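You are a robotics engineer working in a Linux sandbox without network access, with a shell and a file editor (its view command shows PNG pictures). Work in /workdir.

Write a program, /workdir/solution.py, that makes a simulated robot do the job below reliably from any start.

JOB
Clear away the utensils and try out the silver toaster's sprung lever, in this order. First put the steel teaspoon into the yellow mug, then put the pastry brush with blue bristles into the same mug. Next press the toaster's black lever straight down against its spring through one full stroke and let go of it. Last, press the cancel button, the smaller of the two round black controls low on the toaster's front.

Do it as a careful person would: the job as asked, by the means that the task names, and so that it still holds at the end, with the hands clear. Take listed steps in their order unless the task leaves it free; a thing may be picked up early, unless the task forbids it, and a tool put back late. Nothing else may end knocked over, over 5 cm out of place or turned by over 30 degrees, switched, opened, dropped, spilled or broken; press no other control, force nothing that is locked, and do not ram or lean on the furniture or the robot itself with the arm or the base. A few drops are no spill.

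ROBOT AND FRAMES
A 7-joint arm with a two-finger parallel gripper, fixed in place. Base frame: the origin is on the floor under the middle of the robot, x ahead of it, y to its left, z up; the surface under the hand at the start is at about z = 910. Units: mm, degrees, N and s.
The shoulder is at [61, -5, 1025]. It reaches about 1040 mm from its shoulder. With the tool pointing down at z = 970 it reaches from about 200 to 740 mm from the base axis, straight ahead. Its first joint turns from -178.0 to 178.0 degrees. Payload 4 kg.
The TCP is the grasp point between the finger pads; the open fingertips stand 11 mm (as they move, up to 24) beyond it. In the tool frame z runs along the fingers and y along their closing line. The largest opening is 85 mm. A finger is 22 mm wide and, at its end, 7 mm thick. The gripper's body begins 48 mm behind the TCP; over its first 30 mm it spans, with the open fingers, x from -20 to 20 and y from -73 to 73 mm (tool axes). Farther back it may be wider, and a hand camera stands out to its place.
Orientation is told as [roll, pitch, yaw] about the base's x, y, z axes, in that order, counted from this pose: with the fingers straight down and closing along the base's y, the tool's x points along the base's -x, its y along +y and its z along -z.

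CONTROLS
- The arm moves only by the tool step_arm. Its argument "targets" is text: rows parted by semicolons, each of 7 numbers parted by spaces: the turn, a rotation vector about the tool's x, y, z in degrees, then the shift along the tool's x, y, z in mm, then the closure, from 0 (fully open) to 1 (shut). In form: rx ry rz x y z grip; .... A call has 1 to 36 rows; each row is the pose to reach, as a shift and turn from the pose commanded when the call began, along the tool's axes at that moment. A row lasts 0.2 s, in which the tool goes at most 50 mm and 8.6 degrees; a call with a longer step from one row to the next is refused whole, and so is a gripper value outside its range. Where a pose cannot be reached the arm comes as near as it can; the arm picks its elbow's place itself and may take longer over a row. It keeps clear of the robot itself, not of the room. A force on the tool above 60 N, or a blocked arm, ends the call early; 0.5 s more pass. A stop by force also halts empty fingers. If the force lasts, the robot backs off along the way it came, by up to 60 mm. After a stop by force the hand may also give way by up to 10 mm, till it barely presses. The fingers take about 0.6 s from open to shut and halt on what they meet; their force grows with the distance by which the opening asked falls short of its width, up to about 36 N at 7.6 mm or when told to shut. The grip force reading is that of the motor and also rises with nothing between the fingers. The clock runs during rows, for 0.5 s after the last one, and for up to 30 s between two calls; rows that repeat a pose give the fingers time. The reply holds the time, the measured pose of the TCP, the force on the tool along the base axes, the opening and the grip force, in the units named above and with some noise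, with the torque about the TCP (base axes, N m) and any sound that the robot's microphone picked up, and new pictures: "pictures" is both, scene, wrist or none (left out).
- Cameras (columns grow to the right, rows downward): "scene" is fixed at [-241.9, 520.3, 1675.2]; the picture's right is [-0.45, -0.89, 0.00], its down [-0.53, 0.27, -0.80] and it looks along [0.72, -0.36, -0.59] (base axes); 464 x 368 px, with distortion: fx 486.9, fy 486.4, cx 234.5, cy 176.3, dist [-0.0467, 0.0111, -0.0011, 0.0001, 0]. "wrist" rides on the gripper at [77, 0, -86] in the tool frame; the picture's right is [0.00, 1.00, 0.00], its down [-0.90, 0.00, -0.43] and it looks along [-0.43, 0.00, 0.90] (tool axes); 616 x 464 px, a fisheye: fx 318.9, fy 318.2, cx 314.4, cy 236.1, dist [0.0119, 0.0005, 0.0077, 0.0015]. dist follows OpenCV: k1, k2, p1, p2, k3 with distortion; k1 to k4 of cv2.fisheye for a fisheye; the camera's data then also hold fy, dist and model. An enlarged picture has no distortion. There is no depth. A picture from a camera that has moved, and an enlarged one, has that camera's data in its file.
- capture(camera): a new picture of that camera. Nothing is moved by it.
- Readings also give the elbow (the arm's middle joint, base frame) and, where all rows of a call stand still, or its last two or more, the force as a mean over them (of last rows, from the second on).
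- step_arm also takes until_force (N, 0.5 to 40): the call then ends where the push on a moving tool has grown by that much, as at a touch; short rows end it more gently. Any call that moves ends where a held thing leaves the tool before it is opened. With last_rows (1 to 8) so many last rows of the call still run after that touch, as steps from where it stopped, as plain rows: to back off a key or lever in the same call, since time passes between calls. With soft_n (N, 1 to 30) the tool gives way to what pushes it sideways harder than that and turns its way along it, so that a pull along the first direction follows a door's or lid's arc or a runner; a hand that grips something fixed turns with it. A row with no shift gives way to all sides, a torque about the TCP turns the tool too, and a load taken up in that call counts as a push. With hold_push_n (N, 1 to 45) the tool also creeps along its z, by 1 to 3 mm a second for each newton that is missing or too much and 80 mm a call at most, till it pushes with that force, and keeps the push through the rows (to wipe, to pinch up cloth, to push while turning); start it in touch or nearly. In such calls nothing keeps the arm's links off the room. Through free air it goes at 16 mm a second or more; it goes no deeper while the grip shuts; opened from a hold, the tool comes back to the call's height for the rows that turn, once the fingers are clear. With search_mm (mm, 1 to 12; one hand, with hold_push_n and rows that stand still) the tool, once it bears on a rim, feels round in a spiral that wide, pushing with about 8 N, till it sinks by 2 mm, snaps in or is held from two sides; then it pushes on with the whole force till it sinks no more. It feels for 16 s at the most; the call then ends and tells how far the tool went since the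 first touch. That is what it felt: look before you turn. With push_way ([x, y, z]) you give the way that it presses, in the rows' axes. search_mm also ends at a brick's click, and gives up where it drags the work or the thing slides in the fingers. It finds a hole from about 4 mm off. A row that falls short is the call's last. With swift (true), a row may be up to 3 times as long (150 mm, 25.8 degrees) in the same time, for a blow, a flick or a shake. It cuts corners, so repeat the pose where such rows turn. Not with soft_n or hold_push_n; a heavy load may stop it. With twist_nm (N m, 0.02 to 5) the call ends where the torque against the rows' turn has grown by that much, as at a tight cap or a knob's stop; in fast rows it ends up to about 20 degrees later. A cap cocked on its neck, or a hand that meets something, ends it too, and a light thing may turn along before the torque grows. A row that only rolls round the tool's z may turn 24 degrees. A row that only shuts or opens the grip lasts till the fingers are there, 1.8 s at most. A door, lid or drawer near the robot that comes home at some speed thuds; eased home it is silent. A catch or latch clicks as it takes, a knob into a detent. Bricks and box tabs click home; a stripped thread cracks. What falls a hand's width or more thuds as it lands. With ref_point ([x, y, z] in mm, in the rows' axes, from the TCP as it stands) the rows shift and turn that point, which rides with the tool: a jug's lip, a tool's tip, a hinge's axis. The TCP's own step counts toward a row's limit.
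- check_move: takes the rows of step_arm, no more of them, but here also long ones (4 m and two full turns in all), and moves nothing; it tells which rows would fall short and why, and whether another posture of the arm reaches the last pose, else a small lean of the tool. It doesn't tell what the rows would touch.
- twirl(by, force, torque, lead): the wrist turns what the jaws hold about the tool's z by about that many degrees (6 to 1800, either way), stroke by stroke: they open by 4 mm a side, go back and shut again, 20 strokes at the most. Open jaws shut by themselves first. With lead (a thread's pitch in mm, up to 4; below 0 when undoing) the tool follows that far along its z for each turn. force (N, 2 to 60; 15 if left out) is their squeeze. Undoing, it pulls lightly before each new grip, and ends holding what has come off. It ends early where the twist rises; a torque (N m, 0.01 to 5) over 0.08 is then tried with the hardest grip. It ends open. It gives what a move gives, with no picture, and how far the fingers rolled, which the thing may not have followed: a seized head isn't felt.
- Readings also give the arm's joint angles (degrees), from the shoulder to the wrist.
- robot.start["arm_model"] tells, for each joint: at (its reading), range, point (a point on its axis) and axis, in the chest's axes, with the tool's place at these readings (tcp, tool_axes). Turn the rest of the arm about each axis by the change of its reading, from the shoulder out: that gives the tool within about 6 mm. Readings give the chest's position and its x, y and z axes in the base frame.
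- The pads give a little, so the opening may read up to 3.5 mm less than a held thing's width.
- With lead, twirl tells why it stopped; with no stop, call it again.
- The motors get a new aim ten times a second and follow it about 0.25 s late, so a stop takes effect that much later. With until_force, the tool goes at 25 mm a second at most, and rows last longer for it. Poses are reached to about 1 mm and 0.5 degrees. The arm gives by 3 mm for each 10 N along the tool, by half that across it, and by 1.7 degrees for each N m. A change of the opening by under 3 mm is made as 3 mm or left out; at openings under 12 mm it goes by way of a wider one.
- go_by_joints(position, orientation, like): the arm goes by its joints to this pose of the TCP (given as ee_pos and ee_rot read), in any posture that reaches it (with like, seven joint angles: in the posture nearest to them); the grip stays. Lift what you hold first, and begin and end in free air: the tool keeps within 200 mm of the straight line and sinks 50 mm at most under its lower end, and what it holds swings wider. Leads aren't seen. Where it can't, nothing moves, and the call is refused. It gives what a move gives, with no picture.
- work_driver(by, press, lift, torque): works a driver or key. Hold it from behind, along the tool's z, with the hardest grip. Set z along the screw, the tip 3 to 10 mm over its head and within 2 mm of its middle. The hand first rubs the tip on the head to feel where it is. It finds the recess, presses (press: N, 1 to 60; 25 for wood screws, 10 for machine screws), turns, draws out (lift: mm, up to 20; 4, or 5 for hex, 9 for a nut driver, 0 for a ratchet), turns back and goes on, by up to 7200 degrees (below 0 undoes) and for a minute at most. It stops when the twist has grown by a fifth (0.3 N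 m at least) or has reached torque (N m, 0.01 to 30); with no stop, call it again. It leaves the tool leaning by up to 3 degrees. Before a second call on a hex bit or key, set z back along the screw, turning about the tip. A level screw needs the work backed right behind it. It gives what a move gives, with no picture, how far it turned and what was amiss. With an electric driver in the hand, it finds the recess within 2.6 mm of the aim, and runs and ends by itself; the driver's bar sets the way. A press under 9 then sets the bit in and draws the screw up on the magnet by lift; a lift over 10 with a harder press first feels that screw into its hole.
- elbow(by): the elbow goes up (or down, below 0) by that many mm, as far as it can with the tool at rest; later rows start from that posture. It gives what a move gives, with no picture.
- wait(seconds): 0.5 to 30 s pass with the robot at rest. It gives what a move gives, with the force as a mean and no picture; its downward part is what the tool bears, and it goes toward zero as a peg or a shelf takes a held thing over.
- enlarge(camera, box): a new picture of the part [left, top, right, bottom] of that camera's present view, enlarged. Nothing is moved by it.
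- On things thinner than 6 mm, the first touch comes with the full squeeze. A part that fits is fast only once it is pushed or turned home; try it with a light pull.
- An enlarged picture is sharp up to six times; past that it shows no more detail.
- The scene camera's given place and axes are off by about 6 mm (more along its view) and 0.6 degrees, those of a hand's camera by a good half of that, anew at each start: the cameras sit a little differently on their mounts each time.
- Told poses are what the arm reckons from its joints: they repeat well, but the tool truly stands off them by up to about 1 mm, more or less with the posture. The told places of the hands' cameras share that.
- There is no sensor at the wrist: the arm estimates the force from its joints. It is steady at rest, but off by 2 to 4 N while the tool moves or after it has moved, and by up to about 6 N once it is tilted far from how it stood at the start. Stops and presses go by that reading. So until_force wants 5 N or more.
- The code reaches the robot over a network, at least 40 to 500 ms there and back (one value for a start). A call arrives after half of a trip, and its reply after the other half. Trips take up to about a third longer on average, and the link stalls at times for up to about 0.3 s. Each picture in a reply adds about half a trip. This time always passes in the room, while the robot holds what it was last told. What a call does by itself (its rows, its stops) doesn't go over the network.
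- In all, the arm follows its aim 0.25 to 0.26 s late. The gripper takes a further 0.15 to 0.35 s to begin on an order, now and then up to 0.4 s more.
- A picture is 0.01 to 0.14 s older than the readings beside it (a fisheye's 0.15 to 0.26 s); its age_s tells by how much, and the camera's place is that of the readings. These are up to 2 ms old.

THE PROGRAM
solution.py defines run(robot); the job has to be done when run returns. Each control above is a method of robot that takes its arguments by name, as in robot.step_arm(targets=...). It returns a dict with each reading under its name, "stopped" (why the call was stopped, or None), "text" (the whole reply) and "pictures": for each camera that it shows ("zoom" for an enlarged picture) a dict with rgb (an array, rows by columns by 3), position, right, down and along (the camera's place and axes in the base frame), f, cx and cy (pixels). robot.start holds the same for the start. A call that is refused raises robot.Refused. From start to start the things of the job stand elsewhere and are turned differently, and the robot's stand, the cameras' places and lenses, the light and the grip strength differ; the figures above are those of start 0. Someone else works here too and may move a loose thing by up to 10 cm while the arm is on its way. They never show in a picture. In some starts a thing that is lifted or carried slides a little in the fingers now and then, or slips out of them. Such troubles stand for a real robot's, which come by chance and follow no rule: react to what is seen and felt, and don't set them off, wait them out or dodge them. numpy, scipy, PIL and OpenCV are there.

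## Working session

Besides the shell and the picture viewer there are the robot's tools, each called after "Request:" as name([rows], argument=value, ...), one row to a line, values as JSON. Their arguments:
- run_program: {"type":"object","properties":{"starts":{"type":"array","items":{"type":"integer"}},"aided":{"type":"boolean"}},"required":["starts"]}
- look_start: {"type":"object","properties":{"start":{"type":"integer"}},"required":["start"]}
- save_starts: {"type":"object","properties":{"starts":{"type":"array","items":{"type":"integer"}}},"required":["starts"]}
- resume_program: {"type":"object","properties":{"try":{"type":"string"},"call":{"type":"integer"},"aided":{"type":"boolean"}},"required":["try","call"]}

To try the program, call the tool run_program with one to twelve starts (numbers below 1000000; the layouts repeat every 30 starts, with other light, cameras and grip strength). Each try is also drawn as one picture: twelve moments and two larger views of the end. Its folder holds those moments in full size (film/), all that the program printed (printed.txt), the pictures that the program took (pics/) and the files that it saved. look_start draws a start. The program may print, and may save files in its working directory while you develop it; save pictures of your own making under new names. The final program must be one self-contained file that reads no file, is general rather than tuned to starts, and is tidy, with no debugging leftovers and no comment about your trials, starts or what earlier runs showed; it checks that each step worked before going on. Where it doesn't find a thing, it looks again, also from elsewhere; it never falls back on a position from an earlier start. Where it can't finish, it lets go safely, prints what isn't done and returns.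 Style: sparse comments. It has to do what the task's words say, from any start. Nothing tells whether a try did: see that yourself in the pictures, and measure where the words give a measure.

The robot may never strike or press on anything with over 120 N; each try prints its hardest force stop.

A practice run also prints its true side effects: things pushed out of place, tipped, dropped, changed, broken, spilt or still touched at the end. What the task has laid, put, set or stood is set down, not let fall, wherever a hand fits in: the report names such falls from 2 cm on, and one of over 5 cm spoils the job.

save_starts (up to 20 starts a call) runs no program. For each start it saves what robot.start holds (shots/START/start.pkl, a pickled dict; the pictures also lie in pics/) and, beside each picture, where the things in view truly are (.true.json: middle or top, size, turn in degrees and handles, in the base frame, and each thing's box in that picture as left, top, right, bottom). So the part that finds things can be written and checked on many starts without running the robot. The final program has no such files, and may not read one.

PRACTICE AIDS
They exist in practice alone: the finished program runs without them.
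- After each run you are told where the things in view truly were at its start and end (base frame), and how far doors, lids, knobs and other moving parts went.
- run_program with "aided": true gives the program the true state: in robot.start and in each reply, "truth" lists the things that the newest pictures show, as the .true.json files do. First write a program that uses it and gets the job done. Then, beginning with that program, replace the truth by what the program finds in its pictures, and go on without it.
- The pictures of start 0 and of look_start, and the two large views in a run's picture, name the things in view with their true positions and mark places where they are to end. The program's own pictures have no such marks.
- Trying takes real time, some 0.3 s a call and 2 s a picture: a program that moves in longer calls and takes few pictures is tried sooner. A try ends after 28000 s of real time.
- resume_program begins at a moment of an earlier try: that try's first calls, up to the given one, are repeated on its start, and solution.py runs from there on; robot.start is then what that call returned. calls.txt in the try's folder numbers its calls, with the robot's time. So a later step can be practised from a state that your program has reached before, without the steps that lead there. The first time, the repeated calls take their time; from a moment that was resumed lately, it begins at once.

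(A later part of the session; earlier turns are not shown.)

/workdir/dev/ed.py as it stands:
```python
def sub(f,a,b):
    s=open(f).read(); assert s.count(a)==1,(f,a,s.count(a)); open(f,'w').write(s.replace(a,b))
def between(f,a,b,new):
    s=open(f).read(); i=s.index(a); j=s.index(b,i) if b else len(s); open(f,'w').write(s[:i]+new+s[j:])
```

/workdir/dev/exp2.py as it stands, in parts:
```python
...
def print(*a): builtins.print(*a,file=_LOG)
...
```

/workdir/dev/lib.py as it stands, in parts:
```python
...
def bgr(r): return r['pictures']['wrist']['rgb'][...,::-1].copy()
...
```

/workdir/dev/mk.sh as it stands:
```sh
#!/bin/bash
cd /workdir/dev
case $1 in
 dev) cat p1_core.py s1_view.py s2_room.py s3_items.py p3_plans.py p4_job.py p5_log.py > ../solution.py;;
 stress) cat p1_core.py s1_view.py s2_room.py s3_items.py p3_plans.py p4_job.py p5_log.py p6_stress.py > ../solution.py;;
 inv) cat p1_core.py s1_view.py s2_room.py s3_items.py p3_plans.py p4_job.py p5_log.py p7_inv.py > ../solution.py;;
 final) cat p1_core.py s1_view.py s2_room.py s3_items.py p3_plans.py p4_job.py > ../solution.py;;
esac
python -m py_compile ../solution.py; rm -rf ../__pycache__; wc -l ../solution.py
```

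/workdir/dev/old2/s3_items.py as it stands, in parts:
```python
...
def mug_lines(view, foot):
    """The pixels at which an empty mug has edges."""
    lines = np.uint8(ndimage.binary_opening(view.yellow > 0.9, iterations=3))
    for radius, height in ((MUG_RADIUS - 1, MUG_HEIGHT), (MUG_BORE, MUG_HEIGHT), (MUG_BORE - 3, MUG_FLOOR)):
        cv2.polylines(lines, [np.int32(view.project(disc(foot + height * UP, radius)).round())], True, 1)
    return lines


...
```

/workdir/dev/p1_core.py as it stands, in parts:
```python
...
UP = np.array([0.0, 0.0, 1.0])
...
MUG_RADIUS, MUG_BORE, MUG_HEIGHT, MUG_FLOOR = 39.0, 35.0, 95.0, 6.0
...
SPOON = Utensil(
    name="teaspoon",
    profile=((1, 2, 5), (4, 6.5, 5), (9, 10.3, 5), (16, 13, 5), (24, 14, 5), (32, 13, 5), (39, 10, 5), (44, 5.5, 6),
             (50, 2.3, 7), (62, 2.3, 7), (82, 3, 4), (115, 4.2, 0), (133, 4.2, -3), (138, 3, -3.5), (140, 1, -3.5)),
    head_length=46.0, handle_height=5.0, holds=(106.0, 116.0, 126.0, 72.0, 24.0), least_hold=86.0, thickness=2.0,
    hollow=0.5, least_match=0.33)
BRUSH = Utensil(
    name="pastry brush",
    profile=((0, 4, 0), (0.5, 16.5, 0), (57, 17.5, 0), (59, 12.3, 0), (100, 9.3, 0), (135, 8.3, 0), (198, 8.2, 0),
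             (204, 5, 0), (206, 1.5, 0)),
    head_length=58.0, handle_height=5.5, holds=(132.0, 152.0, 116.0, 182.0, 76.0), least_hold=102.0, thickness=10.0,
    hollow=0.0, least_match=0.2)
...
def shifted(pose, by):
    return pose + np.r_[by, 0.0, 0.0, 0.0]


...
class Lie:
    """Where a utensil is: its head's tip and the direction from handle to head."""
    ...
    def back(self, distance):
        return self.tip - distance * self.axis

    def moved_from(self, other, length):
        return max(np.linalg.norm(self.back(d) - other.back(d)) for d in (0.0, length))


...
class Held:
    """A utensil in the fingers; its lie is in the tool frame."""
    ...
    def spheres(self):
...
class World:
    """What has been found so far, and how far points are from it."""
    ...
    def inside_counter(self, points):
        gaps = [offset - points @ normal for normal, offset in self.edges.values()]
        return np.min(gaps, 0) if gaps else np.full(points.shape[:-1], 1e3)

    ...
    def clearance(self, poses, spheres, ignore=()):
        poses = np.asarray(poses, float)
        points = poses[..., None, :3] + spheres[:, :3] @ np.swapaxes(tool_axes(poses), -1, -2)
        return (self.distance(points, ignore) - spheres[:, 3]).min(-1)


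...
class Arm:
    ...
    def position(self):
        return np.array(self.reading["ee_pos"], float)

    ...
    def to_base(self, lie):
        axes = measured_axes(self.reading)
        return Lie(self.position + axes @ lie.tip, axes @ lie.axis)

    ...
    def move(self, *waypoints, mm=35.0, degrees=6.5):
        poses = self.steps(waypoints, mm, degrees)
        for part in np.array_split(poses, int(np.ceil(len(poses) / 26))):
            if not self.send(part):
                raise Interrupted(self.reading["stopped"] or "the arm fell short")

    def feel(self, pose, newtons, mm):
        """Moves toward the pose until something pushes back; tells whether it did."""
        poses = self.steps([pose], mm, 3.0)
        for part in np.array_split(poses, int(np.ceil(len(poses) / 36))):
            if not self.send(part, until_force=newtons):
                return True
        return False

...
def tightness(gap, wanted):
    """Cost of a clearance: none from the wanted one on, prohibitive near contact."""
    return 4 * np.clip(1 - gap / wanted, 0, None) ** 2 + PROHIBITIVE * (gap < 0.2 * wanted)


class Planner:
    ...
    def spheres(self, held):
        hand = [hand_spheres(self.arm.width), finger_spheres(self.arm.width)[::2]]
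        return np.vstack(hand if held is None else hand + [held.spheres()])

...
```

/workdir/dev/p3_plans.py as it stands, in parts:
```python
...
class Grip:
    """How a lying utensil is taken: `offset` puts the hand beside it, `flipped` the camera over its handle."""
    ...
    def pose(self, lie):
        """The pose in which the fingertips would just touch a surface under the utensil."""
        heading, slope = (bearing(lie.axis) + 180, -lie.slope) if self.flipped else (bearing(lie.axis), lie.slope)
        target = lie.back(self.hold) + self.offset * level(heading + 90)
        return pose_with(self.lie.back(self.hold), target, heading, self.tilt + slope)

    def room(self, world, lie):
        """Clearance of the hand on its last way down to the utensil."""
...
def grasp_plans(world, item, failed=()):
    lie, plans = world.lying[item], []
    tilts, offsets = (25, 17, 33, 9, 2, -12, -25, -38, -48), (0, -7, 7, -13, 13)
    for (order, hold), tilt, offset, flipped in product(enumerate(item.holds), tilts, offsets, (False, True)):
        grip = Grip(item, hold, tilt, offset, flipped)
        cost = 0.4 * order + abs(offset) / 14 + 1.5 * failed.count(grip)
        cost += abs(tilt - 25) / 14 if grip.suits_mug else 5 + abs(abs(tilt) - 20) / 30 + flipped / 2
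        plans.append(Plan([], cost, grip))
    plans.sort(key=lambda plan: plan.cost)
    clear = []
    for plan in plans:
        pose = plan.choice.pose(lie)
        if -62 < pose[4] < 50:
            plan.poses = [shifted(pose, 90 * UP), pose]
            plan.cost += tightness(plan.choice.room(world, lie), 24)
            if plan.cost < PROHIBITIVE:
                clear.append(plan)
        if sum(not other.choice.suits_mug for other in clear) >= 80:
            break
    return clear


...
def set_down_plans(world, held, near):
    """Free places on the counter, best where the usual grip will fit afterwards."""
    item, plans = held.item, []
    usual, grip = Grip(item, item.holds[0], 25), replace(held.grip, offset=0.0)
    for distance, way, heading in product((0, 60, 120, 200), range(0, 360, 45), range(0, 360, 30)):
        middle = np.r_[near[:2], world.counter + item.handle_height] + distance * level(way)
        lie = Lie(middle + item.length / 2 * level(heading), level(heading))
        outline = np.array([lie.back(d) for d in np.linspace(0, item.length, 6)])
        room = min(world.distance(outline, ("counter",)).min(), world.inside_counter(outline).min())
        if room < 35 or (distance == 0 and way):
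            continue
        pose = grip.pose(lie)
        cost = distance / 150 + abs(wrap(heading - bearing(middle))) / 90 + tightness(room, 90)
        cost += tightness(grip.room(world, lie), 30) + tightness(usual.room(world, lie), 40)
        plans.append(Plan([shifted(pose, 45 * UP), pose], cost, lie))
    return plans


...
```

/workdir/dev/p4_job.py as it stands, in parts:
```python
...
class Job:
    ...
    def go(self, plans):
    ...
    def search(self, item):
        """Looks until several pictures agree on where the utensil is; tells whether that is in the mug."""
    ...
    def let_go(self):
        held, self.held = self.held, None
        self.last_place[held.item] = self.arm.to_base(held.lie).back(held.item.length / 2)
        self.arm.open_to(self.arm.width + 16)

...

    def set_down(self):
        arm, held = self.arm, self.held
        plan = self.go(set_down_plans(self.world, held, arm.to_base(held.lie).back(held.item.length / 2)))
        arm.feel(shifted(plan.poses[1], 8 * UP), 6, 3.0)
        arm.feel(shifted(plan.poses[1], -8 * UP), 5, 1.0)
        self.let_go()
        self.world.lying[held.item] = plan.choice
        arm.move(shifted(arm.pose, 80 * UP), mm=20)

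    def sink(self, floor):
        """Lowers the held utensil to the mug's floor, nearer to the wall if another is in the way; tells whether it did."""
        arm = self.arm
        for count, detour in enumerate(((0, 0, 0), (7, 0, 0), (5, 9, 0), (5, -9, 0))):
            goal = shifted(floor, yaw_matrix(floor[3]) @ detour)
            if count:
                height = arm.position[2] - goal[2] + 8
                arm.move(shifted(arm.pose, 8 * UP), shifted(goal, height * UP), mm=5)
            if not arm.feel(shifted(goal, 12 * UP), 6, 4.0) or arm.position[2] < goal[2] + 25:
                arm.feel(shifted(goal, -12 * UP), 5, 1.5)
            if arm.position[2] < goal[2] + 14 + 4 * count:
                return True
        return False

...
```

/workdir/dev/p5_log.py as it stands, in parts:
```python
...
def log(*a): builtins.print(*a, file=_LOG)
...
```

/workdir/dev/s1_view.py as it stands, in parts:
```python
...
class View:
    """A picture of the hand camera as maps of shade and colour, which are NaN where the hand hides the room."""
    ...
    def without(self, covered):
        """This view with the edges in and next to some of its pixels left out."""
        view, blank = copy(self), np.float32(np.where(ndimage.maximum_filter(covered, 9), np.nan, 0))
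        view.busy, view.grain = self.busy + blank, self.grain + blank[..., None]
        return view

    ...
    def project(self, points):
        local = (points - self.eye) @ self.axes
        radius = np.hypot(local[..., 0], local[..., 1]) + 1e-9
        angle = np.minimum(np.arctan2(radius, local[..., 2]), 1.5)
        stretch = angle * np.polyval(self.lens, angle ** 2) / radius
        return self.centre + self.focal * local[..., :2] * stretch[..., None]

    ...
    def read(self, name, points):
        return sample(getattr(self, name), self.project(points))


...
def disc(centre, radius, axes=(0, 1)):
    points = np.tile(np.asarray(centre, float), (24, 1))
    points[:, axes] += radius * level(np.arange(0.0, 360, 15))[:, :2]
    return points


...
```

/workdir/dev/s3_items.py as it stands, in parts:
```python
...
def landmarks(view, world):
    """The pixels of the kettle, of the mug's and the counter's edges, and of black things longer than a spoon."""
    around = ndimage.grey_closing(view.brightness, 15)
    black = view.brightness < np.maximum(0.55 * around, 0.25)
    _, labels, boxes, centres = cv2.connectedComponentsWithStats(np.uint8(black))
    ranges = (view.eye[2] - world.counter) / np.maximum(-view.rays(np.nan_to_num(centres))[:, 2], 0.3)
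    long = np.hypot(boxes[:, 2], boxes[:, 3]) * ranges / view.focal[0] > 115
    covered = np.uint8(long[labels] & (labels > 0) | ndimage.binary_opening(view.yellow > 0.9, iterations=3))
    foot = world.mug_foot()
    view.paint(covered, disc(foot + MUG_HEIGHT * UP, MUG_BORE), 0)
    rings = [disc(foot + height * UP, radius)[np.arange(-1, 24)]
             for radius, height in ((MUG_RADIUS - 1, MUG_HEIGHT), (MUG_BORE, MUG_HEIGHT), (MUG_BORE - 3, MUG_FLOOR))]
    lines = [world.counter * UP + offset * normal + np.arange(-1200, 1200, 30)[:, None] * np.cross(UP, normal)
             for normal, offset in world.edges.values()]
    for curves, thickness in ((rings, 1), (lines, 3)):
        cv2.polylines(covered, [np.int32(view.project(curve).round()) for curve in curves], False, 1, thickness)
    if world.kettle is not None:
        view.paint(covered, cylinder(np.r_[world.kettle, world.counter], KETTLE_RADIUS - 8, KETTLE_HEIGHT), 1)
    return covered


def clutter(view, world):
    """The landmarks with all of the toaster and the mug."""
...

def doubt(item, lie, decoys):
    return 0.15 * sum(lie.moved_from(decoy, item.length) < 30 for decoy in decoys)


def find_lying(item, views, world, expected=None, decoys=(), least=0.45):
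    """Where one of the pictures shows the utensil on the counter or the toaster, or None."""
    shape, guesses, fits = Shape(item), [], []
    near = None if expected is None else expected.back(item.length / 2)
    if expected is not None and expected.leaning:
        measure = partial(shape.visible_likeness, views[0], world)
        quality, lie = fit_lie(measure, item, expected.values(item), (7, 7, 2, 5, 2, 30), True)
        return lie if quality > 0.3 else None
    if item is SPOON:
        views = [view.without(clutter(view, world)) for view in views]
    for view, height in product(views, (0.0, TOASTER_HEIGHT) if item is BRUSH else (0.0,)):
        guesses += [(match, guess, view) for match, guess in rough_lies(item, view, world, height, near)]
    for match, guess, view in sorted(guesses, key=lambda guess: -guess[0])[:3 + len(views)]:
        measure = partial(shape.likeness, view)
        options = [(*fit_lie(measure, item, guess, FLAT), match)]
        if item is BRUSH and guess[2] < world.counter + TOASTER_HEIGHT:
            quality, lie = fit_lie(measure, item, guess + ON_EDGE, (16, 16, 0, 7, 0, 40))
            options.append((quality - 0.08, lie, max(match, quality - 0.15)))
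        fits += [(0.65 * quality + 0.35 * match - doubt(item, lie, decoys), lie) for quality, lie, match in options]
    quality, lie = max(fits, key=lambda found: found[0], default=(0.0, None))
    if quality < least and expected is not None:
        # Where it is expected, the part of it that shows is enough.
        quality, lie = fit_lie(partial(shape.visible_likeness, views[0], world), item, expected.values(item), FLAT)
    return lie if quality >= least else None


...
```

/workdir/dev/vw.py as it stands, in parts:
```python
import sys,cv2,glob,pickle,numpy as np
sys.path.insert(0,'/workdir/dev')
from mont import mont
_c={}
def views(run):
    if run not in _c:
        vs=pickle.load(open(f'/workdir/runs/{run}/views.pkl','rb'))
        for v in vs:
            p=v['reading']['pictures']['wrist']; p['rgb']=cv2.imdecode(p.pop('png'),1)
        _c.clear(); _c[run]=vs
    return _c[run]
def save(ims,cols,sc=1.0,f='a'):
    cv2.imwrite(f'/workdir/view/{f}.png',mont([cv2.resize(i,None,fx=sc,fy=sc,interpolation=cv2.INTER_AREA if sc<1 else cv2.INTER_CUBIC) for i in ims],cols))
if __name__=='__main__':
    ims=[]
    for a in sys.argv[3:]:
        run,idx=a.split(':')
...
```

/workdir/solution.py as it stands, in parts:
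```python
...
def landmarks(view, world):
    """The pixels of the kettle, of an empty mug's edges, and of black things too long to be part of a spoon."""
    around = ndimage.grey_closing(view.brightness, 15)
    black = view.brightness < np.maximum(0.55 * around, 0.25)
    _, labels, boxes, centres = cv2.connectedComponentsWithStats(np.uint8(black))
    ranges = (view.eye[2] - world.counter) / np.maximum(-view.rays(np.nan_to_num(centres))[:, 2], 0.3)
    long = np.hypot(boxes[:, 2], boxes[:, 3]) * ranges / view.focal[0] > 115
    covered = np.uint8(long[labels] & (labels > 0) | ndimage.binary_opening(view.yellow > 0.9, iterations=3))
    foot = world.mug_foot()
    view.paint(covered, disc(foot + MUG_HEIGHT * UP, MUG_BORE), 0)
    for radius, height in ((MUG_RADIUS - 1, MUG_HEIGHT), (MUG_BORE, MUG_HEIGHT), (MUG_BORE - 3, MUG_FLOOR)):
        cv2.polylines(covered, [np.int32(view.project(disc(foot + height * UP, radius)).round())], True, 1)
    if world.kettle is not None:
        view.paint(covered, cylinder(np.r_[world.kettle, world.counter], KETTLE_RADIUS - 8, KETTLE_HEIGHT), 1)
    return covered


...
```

```bash
cd /workdir; tail -32 runs/023_start46/log.txt | cut -c1-260
```

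```text
   hyp U 0.03 Lie([613.3, 44.0, 1103.4] yaw 108.1 z 0.91)
   hyp L 0.15 Lie([612.6, -34.3, 1031.3] yaw -119.3 z 0.27)
   hyp L 0.15 Lie([612.6, -34.3, 1031.3] yaw -119.3 z 0.27)
   hyp L 0.12 Lie([655.6, 36.0, 999.4] yaw 61.3 z -0.19)
   hyp L 0.12 Lie([655.6, 36.0, 999.4] yaw 61.3 z -0.19)
   hyp L 0.73 Lie([628.3, -1.5, 1027.5] yaw -129.1 z 0.57)
   hyp L 0.17 Lie([731.3, 121.8, 894.5] yaw 50.5 z -0.70)
   hyp L 0.54 Lie([620.4, -10.6, 1040.6] yaw -130.0 z 0.60)
   hyp L 0.12 Lie([714.4, 96.3, 898.6] yaw 46.2 z -0.80)
   hyp L 0.09 Lie([699.9, 87.0, 920.0] yaw 50.3 z -0.79)
   hyp L 0.27 Lie([608.5, -15.0, 1075.0] yaw -133.1 z 0.72)
  find_anyhow pastry brush -> (0.55, Lie([628.3, -1.5, 1027.5] yaw -129.1 z 0.57)) q=0.73 [7.0s]
> pick_up pastry brush
  open_to 41.40 -> None t=1081.0 [561.6, -85.3, 1134.0] [-43, 25, 0] F=[1, 1, -1] w=42.1 q=[5, 13, 6, 81, 16, 68, -46]   [0.0s]
  reach  -> Plan(8.6 Grip(h116 t-48 o7)) t=1086.7 [693.5, 68.7, 1073.9] [-129, -13, 0] F=[1, -1, 0] w=42.1 q=[5, 41, 12, 43, -18, 89, -127]   [0.6s]
  open_to 52.11 -> None t=1088.4 [694.0, 67.5, 1074.0] [-129, -13, 0] F=[2, 0, 0] w=51.9 q=[5, 41, 12, 43, -18, 89, -127]   [0.0s]
  look 117 confirm t=1089.5 w=51.9 tea=[645.0, -18.0, 975.0],-150.0,127 mug=[639.0, -38.0, 957.0],-60.0,0 pas=[681.0, 62.0, 971.0],-129.0,145
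  find_mug  -> ([631.4, -20.3], 135.00, 0.23) q=0.23 [0.1s]
  find_lying pastry brush -> Lie([629.1, -2.8, 1032.1] yaw -128.6 z 0.60) q=0.78 [0.1s]
  look 118 confirm t=1092.4 w=51.9 tea=[645.0, -18.0, 975.0],-150.0,127 mug=[639.0, -38.0, 957.0],-60.0,0 pas=[681.0, 62.0, 971.0],-129.0,145
  find_mug  -> ([631.3, -20.7], 5.00, 0.22) q=0.22 [0.1s]
  find_lying pastry brush -> Lie([630.4, -2.3, 1033.3] yaw -128.1 z 0.61) q=0.73 [0.1s]
  feel 6 3.00 -> False t=1095.1 [692.9, 66.2, 990.9] [-128, -10, 0] F=[0, 0, -1] w=51.9 q=[7, 43, 12, 54, -17, 78, -124]   [0.0s]
  feel 5 1.00 -> False t=1099.8 [694.4, 68.0, 971.6] [-128, -10, 0] F=[2, 0, 1] w=51.9 q=[8, 44, 12, 56, -17, 75, -124]   [0.0s]
  open_to 0 -> None t=1102.5 [694.5, 67.8, 971.9] [-128, -10, 0] F=[2, 0, 1] w=18.3 q=[7, 44, 12, 56, -17, 75, -124]   [0.0s]
  look 119 pick_up t=1105.0 w=18.3 tea=[648.0, -21.0, 975.0],-156.0,127 mug=[640.0, -40.0, 957.0],-64.0,0 held c=[12.0, -0.0, -2.0] h=[-15.0, -1.0, 26.0] tilt=144 z=[949.0, 1081.0]
  find_held  -> Lie([82.3, 0.0, -77.5] yaw 0.0 z -0.74) q=0.21 [0.1s]
> set_down 
  reach  -> None t=1105.0 [694.4, 68.2, 1015.5] [-128, -10, 0] F=[0, 1, 1] w=18.3 q=[7, 43, 13, 50, -17, 82, -125]   [0.0s]
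  set_down raised Blocked there is no clear way for the hand
> giveup there is no clear way for the hand
  open_to 34.31 -> None t=1107.4 [694.4, 68.2, 1015.5] [-128, -10, 0] F=[0, 1, 1] w=34.3 q=[7, 43, 13, 50, -17, 82, -125]   [0.0s]
```

```bash
cd /workdir/dev; timeout 550 python reg.py '02[14]' sc 2>&1 | tail -20
```

```text
021_start32 44 confirm pastry brush [ 0.4 57.6 -1. ] 0
021_start32 45 confirm pastry brush [ 0.3 57.7 -1. ] 0
021_start32 52 confirm pastry brush [ 0.4 59.9 -1. ] 0
021_start32 53 confirm pastry brush [ 0.4 59.  -1. ] 0
021_start33 survey teaspoon [99 99  0]
024_start60 9 confirm teaspoon [99 99  0] None
('survey', 'teaspoon') 18 q [0.37, 0.48, 0.57] median [1.0, 0.7, 1.0] sd [22.4, 22.5, 0.2]
('survey', 'pastry brush') 18 q [0.45, 0.49, 0.58] median [0.8, 0.1, 1.0] sd [0.9, 2.6, 0.0]
('confirm', 'teaspoon') 65 q [0.33, 0.58, 0.64] median [0.6, 0.8, 1.0] sd [12.1, 12.1, 0.1]
('confirm', 'pastry brush') 51 q [0.53, 0.56, 0.63] median [0.5, 0.9, 1.0] sd [0.4, 15.7, 0.5]
```

```bash
cd /workdir/dev; cat > t19.py <<'E'
from lib import *
exec(open('p3_plans.py').read())
def world_of(v):
    w=World(); w.__dict__.update(v['world']); N={SPOON.name:SPOON,BRUSH.name:BRUSH}
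    w.lying={N[k]:Lie(*x) for k,x in w.lying.items()}; w.in_mug={N[k]:Lie(*x) for k,x in w.in_mug.items()}; return w
v=run_views('023_start46')[119]; w=world_of(v); H=Held(BRUSH,Lie(*v['held'][1:]),Grip(BRUSH,116,-48,7))
P=set_down_plans(w,H,np.array([680,50,1000.])); print(len(P),sorted(round(p.cost,1) for p in P)[:10], w.edges, w.lying)
for p in sorted(P,key=lambda p:p.cost)[:4]: print(p.poses[0],w.clearance(p.poses[0],H.spheres()),replace(H.grip,offset=0).room(w,p.choice))
E
python t19.py; grep -E "find_edges|find_lying teaspoon" ../runs/021_start33/log.txt | head -3 | cut -c1-250;  grep -E "find_edges|find_lying teaspoon|look 9 " ../runs/024_start60/log.txt | head -5| cut -c1-250
```

```text
8 [np.float64(59.8), np.float64(60.9), np.float64(63.6), np.float64(66.5), np.float64(134.9), np.float64(135.6), np.float64(135.7), np.float64(194.2)] {'back': (array([ 1., -0.,  0.]), np.float64(831.2078049050299)), 'left': (array([0., 1., 0.]), np.float64(545.4038156938402)), 'front': (array([-1.,  0.,  0.]), np.float64(-239.20780490503006)), 'right': (array([-0., -1.,  0.]), np.float64(508.89829645824545))} {}
[479.7  50.  979.2 180.  -48.    0. ] 50.14450865215606 23.318426246431372
[538.3 -91.3 979.2 150.  -48.    0. ] 37.410728434088554 39.298768047544684
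[480.3  50.  979.2   0.  -48.    0. ] 29.120775024114295 -20.27695401271105
[538.9 -91.6 979.2 -30.  -48.    0. ] 19.272026093083255 -25.234785719071212
  find_edges  -> {back:([1.0, -0.0, 0.0], 785.5), left:([0.0, 1.0, 0.0], 650.6), front:([-1.0, 0.0, 0.0], -189.5)}  [0.1s]
  find_lying teaspoon 0.5 -> Lie([232.5, 300.0, 915.0] yaw -74.4 z 0.00) q=0.51 [6.1s]
  find_lying teaspoon 0.5 -> Lie([233.6, 298.1, 915.0] yaw -73.5 z -0.00) q=0.64 [0.3s]
  find_edges  -> {back:([1.0, -0.0, 0.0], 834.62), left:([0.0, 1.0, 0.0], 595.03), front:([-1.0, 0.0, 0.0], -238.62)}  [0.1s]
  find_lying teaspoon -> Lie([398.0, 479.0, 915.0] yaw 133.3 z 0.00) q=0.59 [6.0s]
  find_lying teaspoon -> Lie([395.3, 477.8, 915.0] yaw 134.6 z 0.00) q=0.65 [0.3s]
  look 9 confirm t=71.3 w=50.5 tea=[534.0, 429.0, 917.0],130.0,18 mug=[339.0, -28.0, 957.0],-1.0,0 pas=[570.0, 250.0, 1105.0],0.0,0
  find_lying teaspoon -> None q=0.33 [0.3s]
```

```bash
cd /workdir/dev; python - <<'E'
from ed import *
f='p3_plans.py'
sub(f,"product((0, 60, 120, 200), range(0, 360, 45), range(0, 360, 30))","product((0, 60, 120, 200, 300), range(0, 360, 30), range(0, 360, 30))")
sub(f,"+ tightness(usual.room(world, lie), 40)","+ min(tightness(usual.room(world, lie), 40), 8)")
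sub(f,"-25, -38, -48), (0, -7","-25, -36, -45), (0, -7")
f='p4_job.py'
between(f,"    def set_down(self):","    def sink(",'''    def set_down(self):
        """Lays the held utensil on a free place or, with none in reach, on whatever is under it."""
        arm, world, held = self.arm, self.world, self.held
        lie = arm.to_base(held.lie)
        try:
            plan = self.go(set_down_plans(world, held, lie.back(held.item.length / 2)))
            goal, world.lying[held.item] = plan.poses[1], plan.choice
        except Blocked:
            goal = shifted(arm.pose, (world.counter - arm.pose[2]) * UP)
        if not arm.feel(shifted(goal, 8 * UP), 6, 3.0) or arm.position[2] < goal[2] + 14 or held.item in world.lying:
            arm.feel(shifted(arm.pose, -16 * UP), 5, 1.0)
        self.let_go()
        arm.move(shifted(arm.pose, 80 * UP), mm=20)

''')
E
python t19.py | head -1 | cut -c1-200
cat > t20.py <<'E'
from lib import *
import lib
def world_of(v):
    w=World(); w.__dict__.update(v['world']); N={SPOON.name:SPOON,BRUSH.name:BRUSH}
    w.lying={N[k]:Lie(*x) for k,x in w.lying.items()}; w.in_mug={N[k]:Lie(*x) for k,x in w.in_mug.items()}; return w
vs=run_views('021_start33'); w=world_of(vs[8]); V=[View(v['reading'],vs[8]['mount']) for v in vs[:8]]
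ims=[]
for v,r in zip(V,vs):
    im=bgr(r['reading']); im[np.isnan(v.without(clutter(v,w)).busy)]//=2; ims.append(im)
save(ims,4,.6)
E
python t20.py
```

```text
58 [np.float64(2.9), np.float64(3.2), np.float64(3.2), np.float64(3.3), np.float64(3.5), np.float64(3.5), np.float64(3.9), np.float64(3.9), np.float64(4.3), np.float64(4.4)] {'back': (array([ 1., -0.,
```

View /workdir/view/a.png

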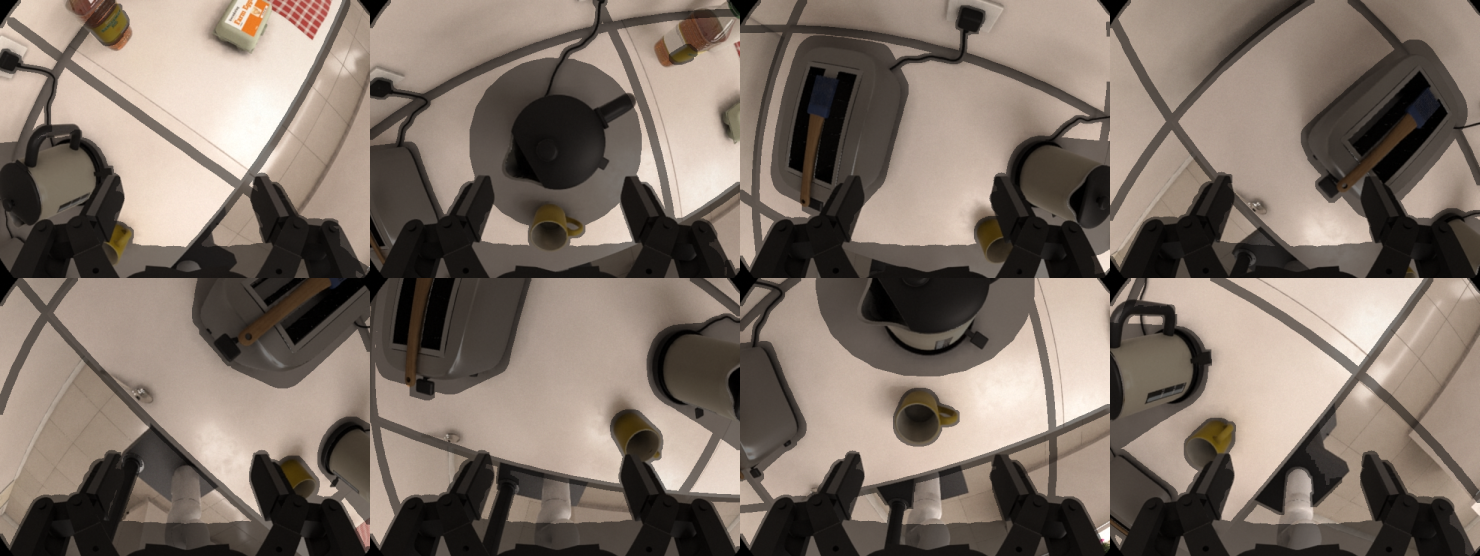

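```bash
cd /workdir/dev; python - <<'E'
from ed import *
f='s3_items.py'
sub(f,'''"""The pixels of the kettle, of the mug's and the counter's edges, and of black things longer than a spoon."""''','''"""The pixels of the kettle, of an empty mug's edges, and of black things too long to be part of a spoon."""''')
between(f,"    rings = [disc(foot","    if world.kettle is not None:\n        view.paint",'''    for radius, height in ((MUG_RADIUS - 1, MUG_HEIGHT), (MUG_BORE, MUG_HEIGHT), (MUG_BORE - 3, MUG_FLOOR)):
        cv2.polylines(covered, [np.int32(view.project(disc(foot + height * UP, radius)).round())], True, 1)
''')
between(f,"def doubt(","def find_lying",'''def doubt(item, lie, world, decoys):
    """What speaks against a lie: it was not borne out before, or the counter's edge may pass for it."""
    on_edge = world.inside_counter(lie.back(item.length / 2)) < 14
    return 0.15 * (on_edge + sum(lie.moved_from(decoy, item.length) < 30 for decoy in decoys))


''')
s=open(f).read().replace("doubt(item, lie, decoys)","doubt(item, lie, world, decoys)"); open(f,'w').write(s)
f='p4_job.py'
between(f,"        try:\n            plan = self.go(set_down_plans","        self.let_go()\n        arm.move(shifted(arm.pose, 80",'''        try:
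            plan = self.go(set_down_plans(world, held, lie.back(held.item.length / 2)))
            arm.feel(shifted(plan.poses[1], 8 * UP), 6, 3.0)
            arm.feel(shifted(plan.poses[1], -8 * UP), 5, 1.0)
            world.lying[held.item] = plan.choice
        except Blocked:
            arm.feel(shifted(arm.pose, (world.counter - arm.pose[2]) * UP), 5, 2.0)
''')
E
cd ..; dev/mk.sh inv
```

```text
2039 ../solution.py
```

Request:
run_program(starts=[61,62,63,64,65,66], aided=true)

```text
start 61: the program ran to its end; ended at 235 s after 91 calls; force stops 0; side effects: none; picture: runs/025_start61/film.png
truly, at the start (base frame, mm): teaspoon middle [450.0, 449.0, 917.0], turned 33.0 degrees; mug middle [432.0, -157.0, 957.0], turned 114.0 degrees; pastry brush middle [570.0, 250.0, 1105.0], turned 0.0 degrees; toaster lever middle [571.0, 250.0, 1036.0], slid to -0.0 (shut 0.0, open 76.0); toaster cancel button middle [465.0, 280.0, 948.0], slid to -0.0 (shut 0.0, open 2.0); kettle lid middle [608.0, -236.0, 1125.0], turned to -0.0 degrees (shut 0.0, open 82.0); toaster browning dial middle [462.0, 220.0, 948.0], turned to 100.0 degrees (shut 0.0, open 250.0); toaster middle [602.0, 250.0, 1005.0], turned -90.0 degrees; kettle middle [612.0, -263.0, 1024.0], turned -80.0 degrees; kettle switch middle [521.0, -304.0, 948.0], turned to 0.0 degrees (shut 0.0, open 14.0)
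truly, at the end (base frame, mm): teaspoon middle [410.0, -182.0, 986.0], turned 22.0 degrees; mug middle [432.0, -157.0, 957.0], turned 114.0 degrees; pastry brush middle [438.0, -204.0, 1007.0], turned 87.0 degrees; toaster lever middle [571.0, 250.0, 1036.0], slid to -0.0 (shut 0.0, open 76.0); kettle lid middle [608.0, -236.0, 1125.0], turned to -0.0 degrees (shut 0.0, open 82.0); kettle middle [612.0, -263.0, 1024.0], turned -80.0 degrees; kettle switch middle [521.0, -304.0, 948.0], turned to 0.0 degrees (shut 0.0, open 14.0); kettle base middle [607.0, -232.0, 921.0], turned -80.0 degrees; toaster browning dial middle [462.0, 220.0, 948.0], turned to 100.0 degrees (shut 0.0, open 250.0); toaster middle [602.0, 250.0, 1005.0], turned -90.0 degrees; toaster plug middle [838.0, 70.0, 1080.0], turned -90.0 degrees; toaster cord middle [799.0, 126.0, 943.0]
truly, parts that move: toaster lever slides from 0 (shut) to 76 (open) mm: -0 at the start, -0 to -0 on the way, -0 at the end; toaster cancel button slides from 0 (shut) to 2 (open) mm: -0 at the start, -0 to -0 on the way, -0 at the end; kettle lid turns from 0 (shut) to 82 (open) degrees: -0 at the start, -0 to -0 on the way, -0 at the end; toaster browning dial turns from 0 (shut) to 250 (open) degrees: 100 at the start, 100 to 100 on the way, 100 at the end; kettle switch turns from 0 (shut) to 14 (open) degrees: 0 at the start, 0 to 0 on the way, 0 at the end

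start 62: the program ran to its end; ended at 322 s after 141 calls; force stops 0; side effects: none; picture: runs/025_start62/film.png
truly, at the start (base frame, mm): teaspoon middle [402.0, 478.0, 917.0], turned -1.0 degrees; mug middle [646.0, 40.0, 957.0], turned -87.0 degrees; pastry brush middle [570.0, 250.0, 1105.0], turned 0.0 degrees; toaster lever middle [571.0, 250.0, 1036.0], slid to -0.0 (shut 0.0, open 76.0); toaster browning dial middle [462.0, 220.0, 948.0], turned to 100.0 degrees (shut 0.0, open 250.0); toaster middle [602.0, 250.0, 1005.0], turned -90.0 degrees; toaster plug middle [838.0, 70.0, 1080.0], turned -90.0 degrees
truly, at the end (base frame, mm): teaspoon middle [628.0, 51.0, 976.0], turned 154.0 degrees; mug middle [611.0, 28.0, 957.0], turned -90.0 degrees; pastry brush middle [635.0, 65.0, 1007.0], turned -142.0 degrees; toaster lever middle [571.0, 250.0, 1036.0], slid to -0.0 (shut 0.0, open 76.0); toaster middle [602.0, 250.0, 1005.0], turned -90.0 degrees; toaster browning dial middle [462.0, 220.0, 948.0], turned to 100.0 degrees (shut 0.0, open 250.0); toaster plug middle [838.0, 70.0, 1080.0], turned -90.0 degrees; toaster cord middle [799.0, 126.0, 943.0]; kettle lid middle [608.0, -236.0, 1125.0], turned to -0.0 degrees (shut 0.0, open 82.0)
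truly, parts that move: toaster lever slides from 0 (shut) to 76 (open) mm: -0 at the start, -0 to -0 on the way, -0 at the end; toaster browning dial turns from 0 (shut) to 250 (open) degrees: 100 at the start, 100 to 100 on the way, 100 at the end; kettle lid turns from 0 (shut) to 82 (open) degrees: -0 at the start, -0 to -0 on the way, -0 at the end; kettle switch turns from 0 (shut) to 14 (open) degrees: 0 at the start, 0 to 0 on the way, 0 at the end; toaster cancel button slides from 0 (shut) to 2 (open) mm: -0 at the start, -0 to -0 on the way, -0 at the end

start 63: the program ran to its end; ended at 231 s after 84 calls; force stops 0; side effects: none; picture: runs/025_start63/film.png
truly, at the start (base frame, mm): teaspoon middle [213.0, 366.0, 917.0], turned -73.0 degrees; mug middle [365.0, -113.0, 957.0], turned -109.0 degrees; pastry brush middle [520.0, 300.0, 1105.0], turned 0.0 degrees; toaster lever middle [521.0, 300.0, 1036.0], slid to -0.0 (shut 0.0, open 76.0); toaster browning dial middle [412.0, 270.0, 948.0], turned to 100.0 degrees (shut 0.0, open 250.0); toaster middle [552.0, 300.0, 1005.0], turned -90.0 degrees; toaster plug middle [788.0, 120.0, 1080.0], turned -90.0 degrees
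truly, at the end (base frame, mm): teaspoon middle [376.0, -78.0, 976.0], turned -63.0 degrees; mug middle [365.0, -113.0, 957.0], turned -109.0 degrees; pastry brush middle [394.0, -75.0, 1008.0], turned -141.0 degrees; toaster lever middle [521.0, 300.0, 1036.0], slid to -0.0 (shut 0.0, open 76.0); kettle lid middle [558.0, -186.0, 1125.0], turned to -0.0 degrees (shut 0.0, open 82.0); toaster browning dial middle [412.0, 270.0, 948.0], turned to 100.0 degrees (shut 0.0, open 250.0); kettle middle [562.0, -213.0, 1024.0], turned -80.0 degrees; kettle switch middle [471.0, -254.0, 948.0], turned to 0.0 degrees (shut 0.0, open 14.0); toaster middle [552.0, 300.0, 1005.0], turned -90.0 degrees; kettle base middle [557.0, -182.0, 921.0], turned -80.0 degrees; toaster plug middle [788.0, 120.0, 1080.0], turned -90.0 degrees
truly, parts that move: toaster lever slides from 0 (shut) to 76 (open) mm: -0 at the start, -0 to -0 on the way, -0 at the end; toaster browning dial turns from 0 (shut) to 250 (open) degrees: 100 at the start, 100 to 100 on the way, 100 at the end; kettle lid turns from 0 (shut) to 82 (open) degrees: -0 at the start, -0 to -0 on the way, -0 at the end; kettle switch turns from 0 (shut) to 14 (open) degrees: 0 at the start, 0 to 0 on the way, 0 at the end; egg box lid turns from 0 (shut) to 150 (open) degrees: -0 at the start, -0 to -0 on the way, -0 at the end; toaster cancel button slides from 0 (shut) to 2 (open) mm: -0 at the start, -0 to -0 on the way, -0 at the end

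start 64: the program ran to its end; ended at 218 s after 95 calls; force stops 0; side effects: none; picture: runs/025_start64/film.png
truly, at the start (base frame, mm): teaspoon middle [478.0, 469.0, 917.0], turned -18.0 degrees; mug middle [260.0, -3.0, 957.0], turned 163.0 degrees; pastry brush middle [520.0, 200.0, 1105.0], turned 0.0 degrees; toaster lever middle [521.0, 200.0, 1036.0], slid to -0.0 (shut 0.0, open 76.0); toaster browning dial middle [412.0, 170.0, 948.0], turned to 100.0 degrees (shut 0.0, open 250.0)
truly, at the end (base frame, mm): teaspoon middle [281.0, 14.0, 980.0], turned -147.0 degrees; mug middle [258.0, -2.0, 957.0], turned 163.0 degrees; pastry brush middle [284.0, 20.0, 1008.0], turned -110.0 degrees; toaster lever middle [521.0, 200.0, 1036.0], slid to -0.0 (shut 0.0, open 76.0); toaster cancel button middle [415.0, 230.0, 948.0], slid to -0.0 (shut 0.0, open 2.0); toaster browning dial middle [412.0, 170.0, 948.0], turned to 100.0 degrees (shut 0.0, open 250.0); toaster middle [552.0, 200.0, 1005.0], turned -90.0 degrees
truly, parts that move: toaster lever slides from 0 (shut) to 76 (open) mm: -0 at the start, -0 to -0 on the way, -0 at the end; toaster browning dial turns from 0 (shut) to 250 (open) degrees: 100 at the start, 100 to 100 on the way, 100 at the end; kettle lid turns from 0 (shut) to 82 (open) degrees: -0 at the start, -0 to -0 on the way, -0 at the end; kettle switch turns from 0 (shut) to 14 (open) degrees: 0 at the start, 0 to 0 on the way, 0 at the end; toaster cancel button slides from 0 (shut) to 2 (open) mm: -0 at the start, -0 to -0 on the way, -0 at the end

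start 65: the program ran to its end; ended at 383 s after 150 calls; force stops 0; side effects: none; picture: runs/025_start65/film.png
truly, at the start (base frame, mm): teaspoon middle [492.0, 604.0, 917.0], turned 16.0 degrees; mug middle [239.0, 159.0, 957.0], turned 170.0 degrees; pastry brush middle [520.0, 300.0, 1105.0], turned 0.0 degrees; toaster lever middle [521.0, 300.0, 1036.0], slid to -0.0 (shut 0.0, open 76.0); toaster cancel button middle [415.0, 330.0, 948.0], slid to -0.0 (shut 0.0, open 2.0); toaster browning dial middle [412.0, 270.0, 948.0], turned to 100.0 degrees (shut 0.0, open 250.0); toaster middle [552.0, 300.0, 1005.0], turned -90.0 degrees
truly, at the end (base frame, mm): teaspoon middle [256.0, 168.0, 977.0], turned -11.0 degrees; mug middle [247.0, 155.0, 957.0], turned 176.0 degrees; pastry brush middle [259.0, 176.0, 1012.0], turned -81.0 degrees; toaster lever middle [521.0, 300.0, 1036.0], slid to -0.0 (shut 0.0, open 76.0); toaster cancel button middle [415.0, 330.0, 948.0], slid to -0.0 (shut 0.0, open 2.0); toaster browning dial middle [412.0, 270.0, 948.0], turned to 100.0 degrees (shut 0.0, open 250.0); toaster middle [552.0, 300.0, 1005.0], turned -90.0 degrees
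truly, parts that move: toaster lever slides from 0 (shut) to 76 (open) mm: -0 at the start, -0 to -0 on the way, -0 at the end; toaster cancel button slides from 0 (shut) to 2 (open) mm: -0 at the start, -0 to -0 on the way, -0 at the end; toaster browning dial turns from 0 (shut) to 250 (open) degrees: 100 at the start, 100 to 100 on the way, 100 at the end; kettle lid turns from 0 (shut) to 82 (open) degrees: -0 at the start, -0 to -0 on the way, -0 at the end; kettle switch turns from 0 (shut) to 14 (open) degrees: 0 at the start, 0 to 0 on the way, 0 at the end; egg box lid turns from 0 (shut) to 150 (open) degrees: -0 at the start, -0 to -0 on the way, -0 at the end

start 66: the program ran to its end; ended at 269 s after 108 calls; force stops 0; side effects: none; picture: runs/025_start66/film.png
truly, at the start (base frame, mm): teaspoon middle [379.0, 166.0, 917.0], turned -49.0 degrees; mug middle [397.0, -280.0, 957.0], turned -155.0 degrees; pastry brush middle [620.0, 250.0, 1105.0], turned 0.0 degrees; toaster lever middle [621.0, 250.0, 1036.0], slid to -0.0 (shut 0.0, open 76.0); toaster cancel button middle [515.0, 280.0, 948.0], slid to -0.0 (shut 0.0, open 2.0); toaster browning dial middle [512.0, 220.0, 948.0], turned to 100.0 degrees (shut 0.0, open 250.0); toaster middle [652.0, 250.0, 1005.0], turned -90.0 degrees
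truly, at the end (base frame, mm): teaspoon middle [425.0, -253.0, 981.0], turned -160.0 degrees; mug middle [395.0, -279.0, 957.0], turned -157.0 degrees; pastry brush middle [437.0, -258.0, 1011.0], turned -151.0 degrees; toaster lever middle [621.0, 250.0, 1036.0], slid to -0.0 (shut 0.0, open 76.0); toaster cancel button middle [515.0, 280.0, 948.0], slid to -0.0 (shut 0.0, open 2.0); kettle lid middle [658.0, -236.0, 1125.0], turned to -0.0 degrees (shut 0.0, open 82.0); kettle switch middle [571.0, -304.0, 948.0], turned to 0.0 degrees (shut 0.0, open 14.0); kettle middle [662.0, -263.0, 1024.0], turned -80.0 degrees; kettle base middle [657.0, -232.0, 921.0], turned -80.0 degrees; toaster browning dial middle [512.0, 220.0, 948.0], turned to 100.0 degrees (shut 0.0, open 250.0)
truly, parts that move: toaster lever slides from 0 (shut) to 76 (open) mm: -0 at the start, -0 to -0 on the way, -0 at the end; toaster cancel button slides from 0 (shut) to 2 (open) mm: -0 at the start, -0 to -0 on the way, -0 at the end; toaster browning dial turns from 0 (shut) to 250 (open) degrees: 100 at the start, 100 to 100 on the way, 100 at the end; kettle lid turns from 0 (shut) to 82 (open) degrees: -0 at the start, -0 to -0 on the way, -0 at the end; kettle switch turns from 0 (shut) to 14 (open) degrees: 0 at the start, 0 to 0 on the way, 0 at the end
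```

```bash
cd /workdir; python dev/sm.py 025; cat > dev/ins.py <<'E'
import re,glob,sys
for d in sorted(glob.glob(f'/workdir/runs/{sys.argv[1]}*')):
    L=open(d+'/log.txt').read().splitlines(); out=[]; last=None; nf=0
    for n,l in enumerate(L):
        if l.startswith('> put_in_mug'): nf=0
        if l.strip().startswith('feel'): nf+=1
        if l.strip().startswith('look'):
            mug=re.search(r'mug=\[(.*?), (.*?), .*?\],(\S+?),',l)
            if mug:
                m=tuple(round(float(x)) for x in mug.groups())
                if last and max(abs(a-b) for a,b in zip(m,last))>2: out.append(f'MUG@{l.split()[1]}{m}')
                last=m
            if 'put_in_mug' in l and 'feel' in L[n-1] and 'held' in l:
                lo,hi=map(float,re.search(r'z=\[([\d.]+), ([\d.]+)\]',l).groups()); tea=re.search(r'tea=\[(.*?)\],(\S+)',l)
                out.append(f"{l.split()[1]}:{'b' if hi-lo>170 else 's'}{lo-916:.0f}/{nf}"+(f"(z{tea.group(1).split(',')[2].strip()[:3]} {tea.group(2)})" if tea else ''))
    print(d.split('/')[-1],' '.join(out))
E
python dev/ins.py 025
```

```text
025_start61 cpu7  S l.69 l.56  PICK h106t25 l.66 l.55  PICK h106t25 l.53 l.58 w=8.5 h.51  MUG h.68 m.86 h.60  SRCH [17:F6S34U38L19] [18:F4S39U15L53]  PICK:b h132t25 l.66 l.60 w=16.8 h.61  MUG h.58 m.82 h.50  SRCH [26:S38U15L24] 
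025_start62 cpu6  S l.58 l.53  PICK h106t25 l.69 l.68 w=8.4 h.62  MUG !held_thing_left_the_tool  REC  SRCH [12:F55]  PICK h106t25 l.69 l.63 w=8.4 h.62  MUG h.54 m.82 h.47  SRCH [20:F41S45U39L24]  PICK:b h132t25 l.67 l.59 w=16.4 h.59  MUG h.64 m.63 h.65 !the_arm_fell_short  REC  MUG h.65 m.50 h.63 !the_arm_fell_short  REC  MUG h.62 m.40  MUG h.67 m.60 h.65  SRCH  UNWIND [33:S39U15L8] 
025_start63 cpu6  S l.50 l.64  PICK h106t25 l.69 l.66 w=8.5 h.64  MUG h.66 m.60 h.58  SRCH [15:S45U36L11]  PICK:b h132t25 l.66 l.58 w=16.4 h.60  MUG h.62 m.66 h.63  SRCH  UNWIND [23:S37U17L12] 
025_start64 cpu6  S l.59 l.49  PICK  UNWIND h106t25 l.62 l.73 w=8.4 h.55  MUG h.60 m.84 h.55  SRCH  UNWIND [15:S40U27L26]  PICK:b h132t25 l.66 l.61 w=16.3 h.61  MUG h.60 m.76 h.63  SRCH [23:S33U15L10] 
025_start65 cpu7  S l.52 l.60  PICK h106t25 l.64 l.65 w=8.4 h.63  MUG !held_thing_left_the_tool  REC  SRCH [12:F60]  PICK h106t9 l.64 l.49  PICK h106t9 l.52 l.55 w=2.8 h.65  MUG h.69 m.84 h.74  SRCH  UNWIND [22:S35U29L11] [23:S39U41L45]  PICK:b h132t25 l.64 l.61 w=16.4 h.59  MUG !held_thing_left_the_tool  REC  SRCH [28:F79]  PICK:b h132t17o-13 l.81  PICK:b h132t9o-13 l.82 l.70 w=16.8 h.51  MUG h.51 m.87 h.51  SRCH [37:S32U16L8] 
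025_start66 cpu7  S l.58 l.51  PICK h106t25 l.59 l.71 w=8.2 h.66  MUG h.60 m.74 h.48  SRCH [15:S22U19L25] [16:S37U31L32]  PICK:b h132t25 l.66 l.56 w=16.5 h.61  MUG !held_thing_left_the_tool  REC  SRCH [21:F85S1U1L1]  PICK:b h132t25 l.82 l.75 w=16.8 h.61  MUG h.60 m.70 h.60  SRCH [29:S39U14L10] 
025_start61 15:s0/3 24:b1/3(z986 10.0,103)
025_start62 18:s0/3 MUG@28(611, 28, -90) 31:b1/3(z976 154.0,121)
025_start63 13:s0/3 21:b1/3(z980 -76.0,119)
025_start64 13:s1/3 21:b1/3(z981 -149.0,74)
025_start65 MUG@20(247, 155, 176) 20:s-1/3 35:b1/3(z977 -10.0,65)
025_start66 13:s1/3 27:b1/3(z982 -174.0,81)
```

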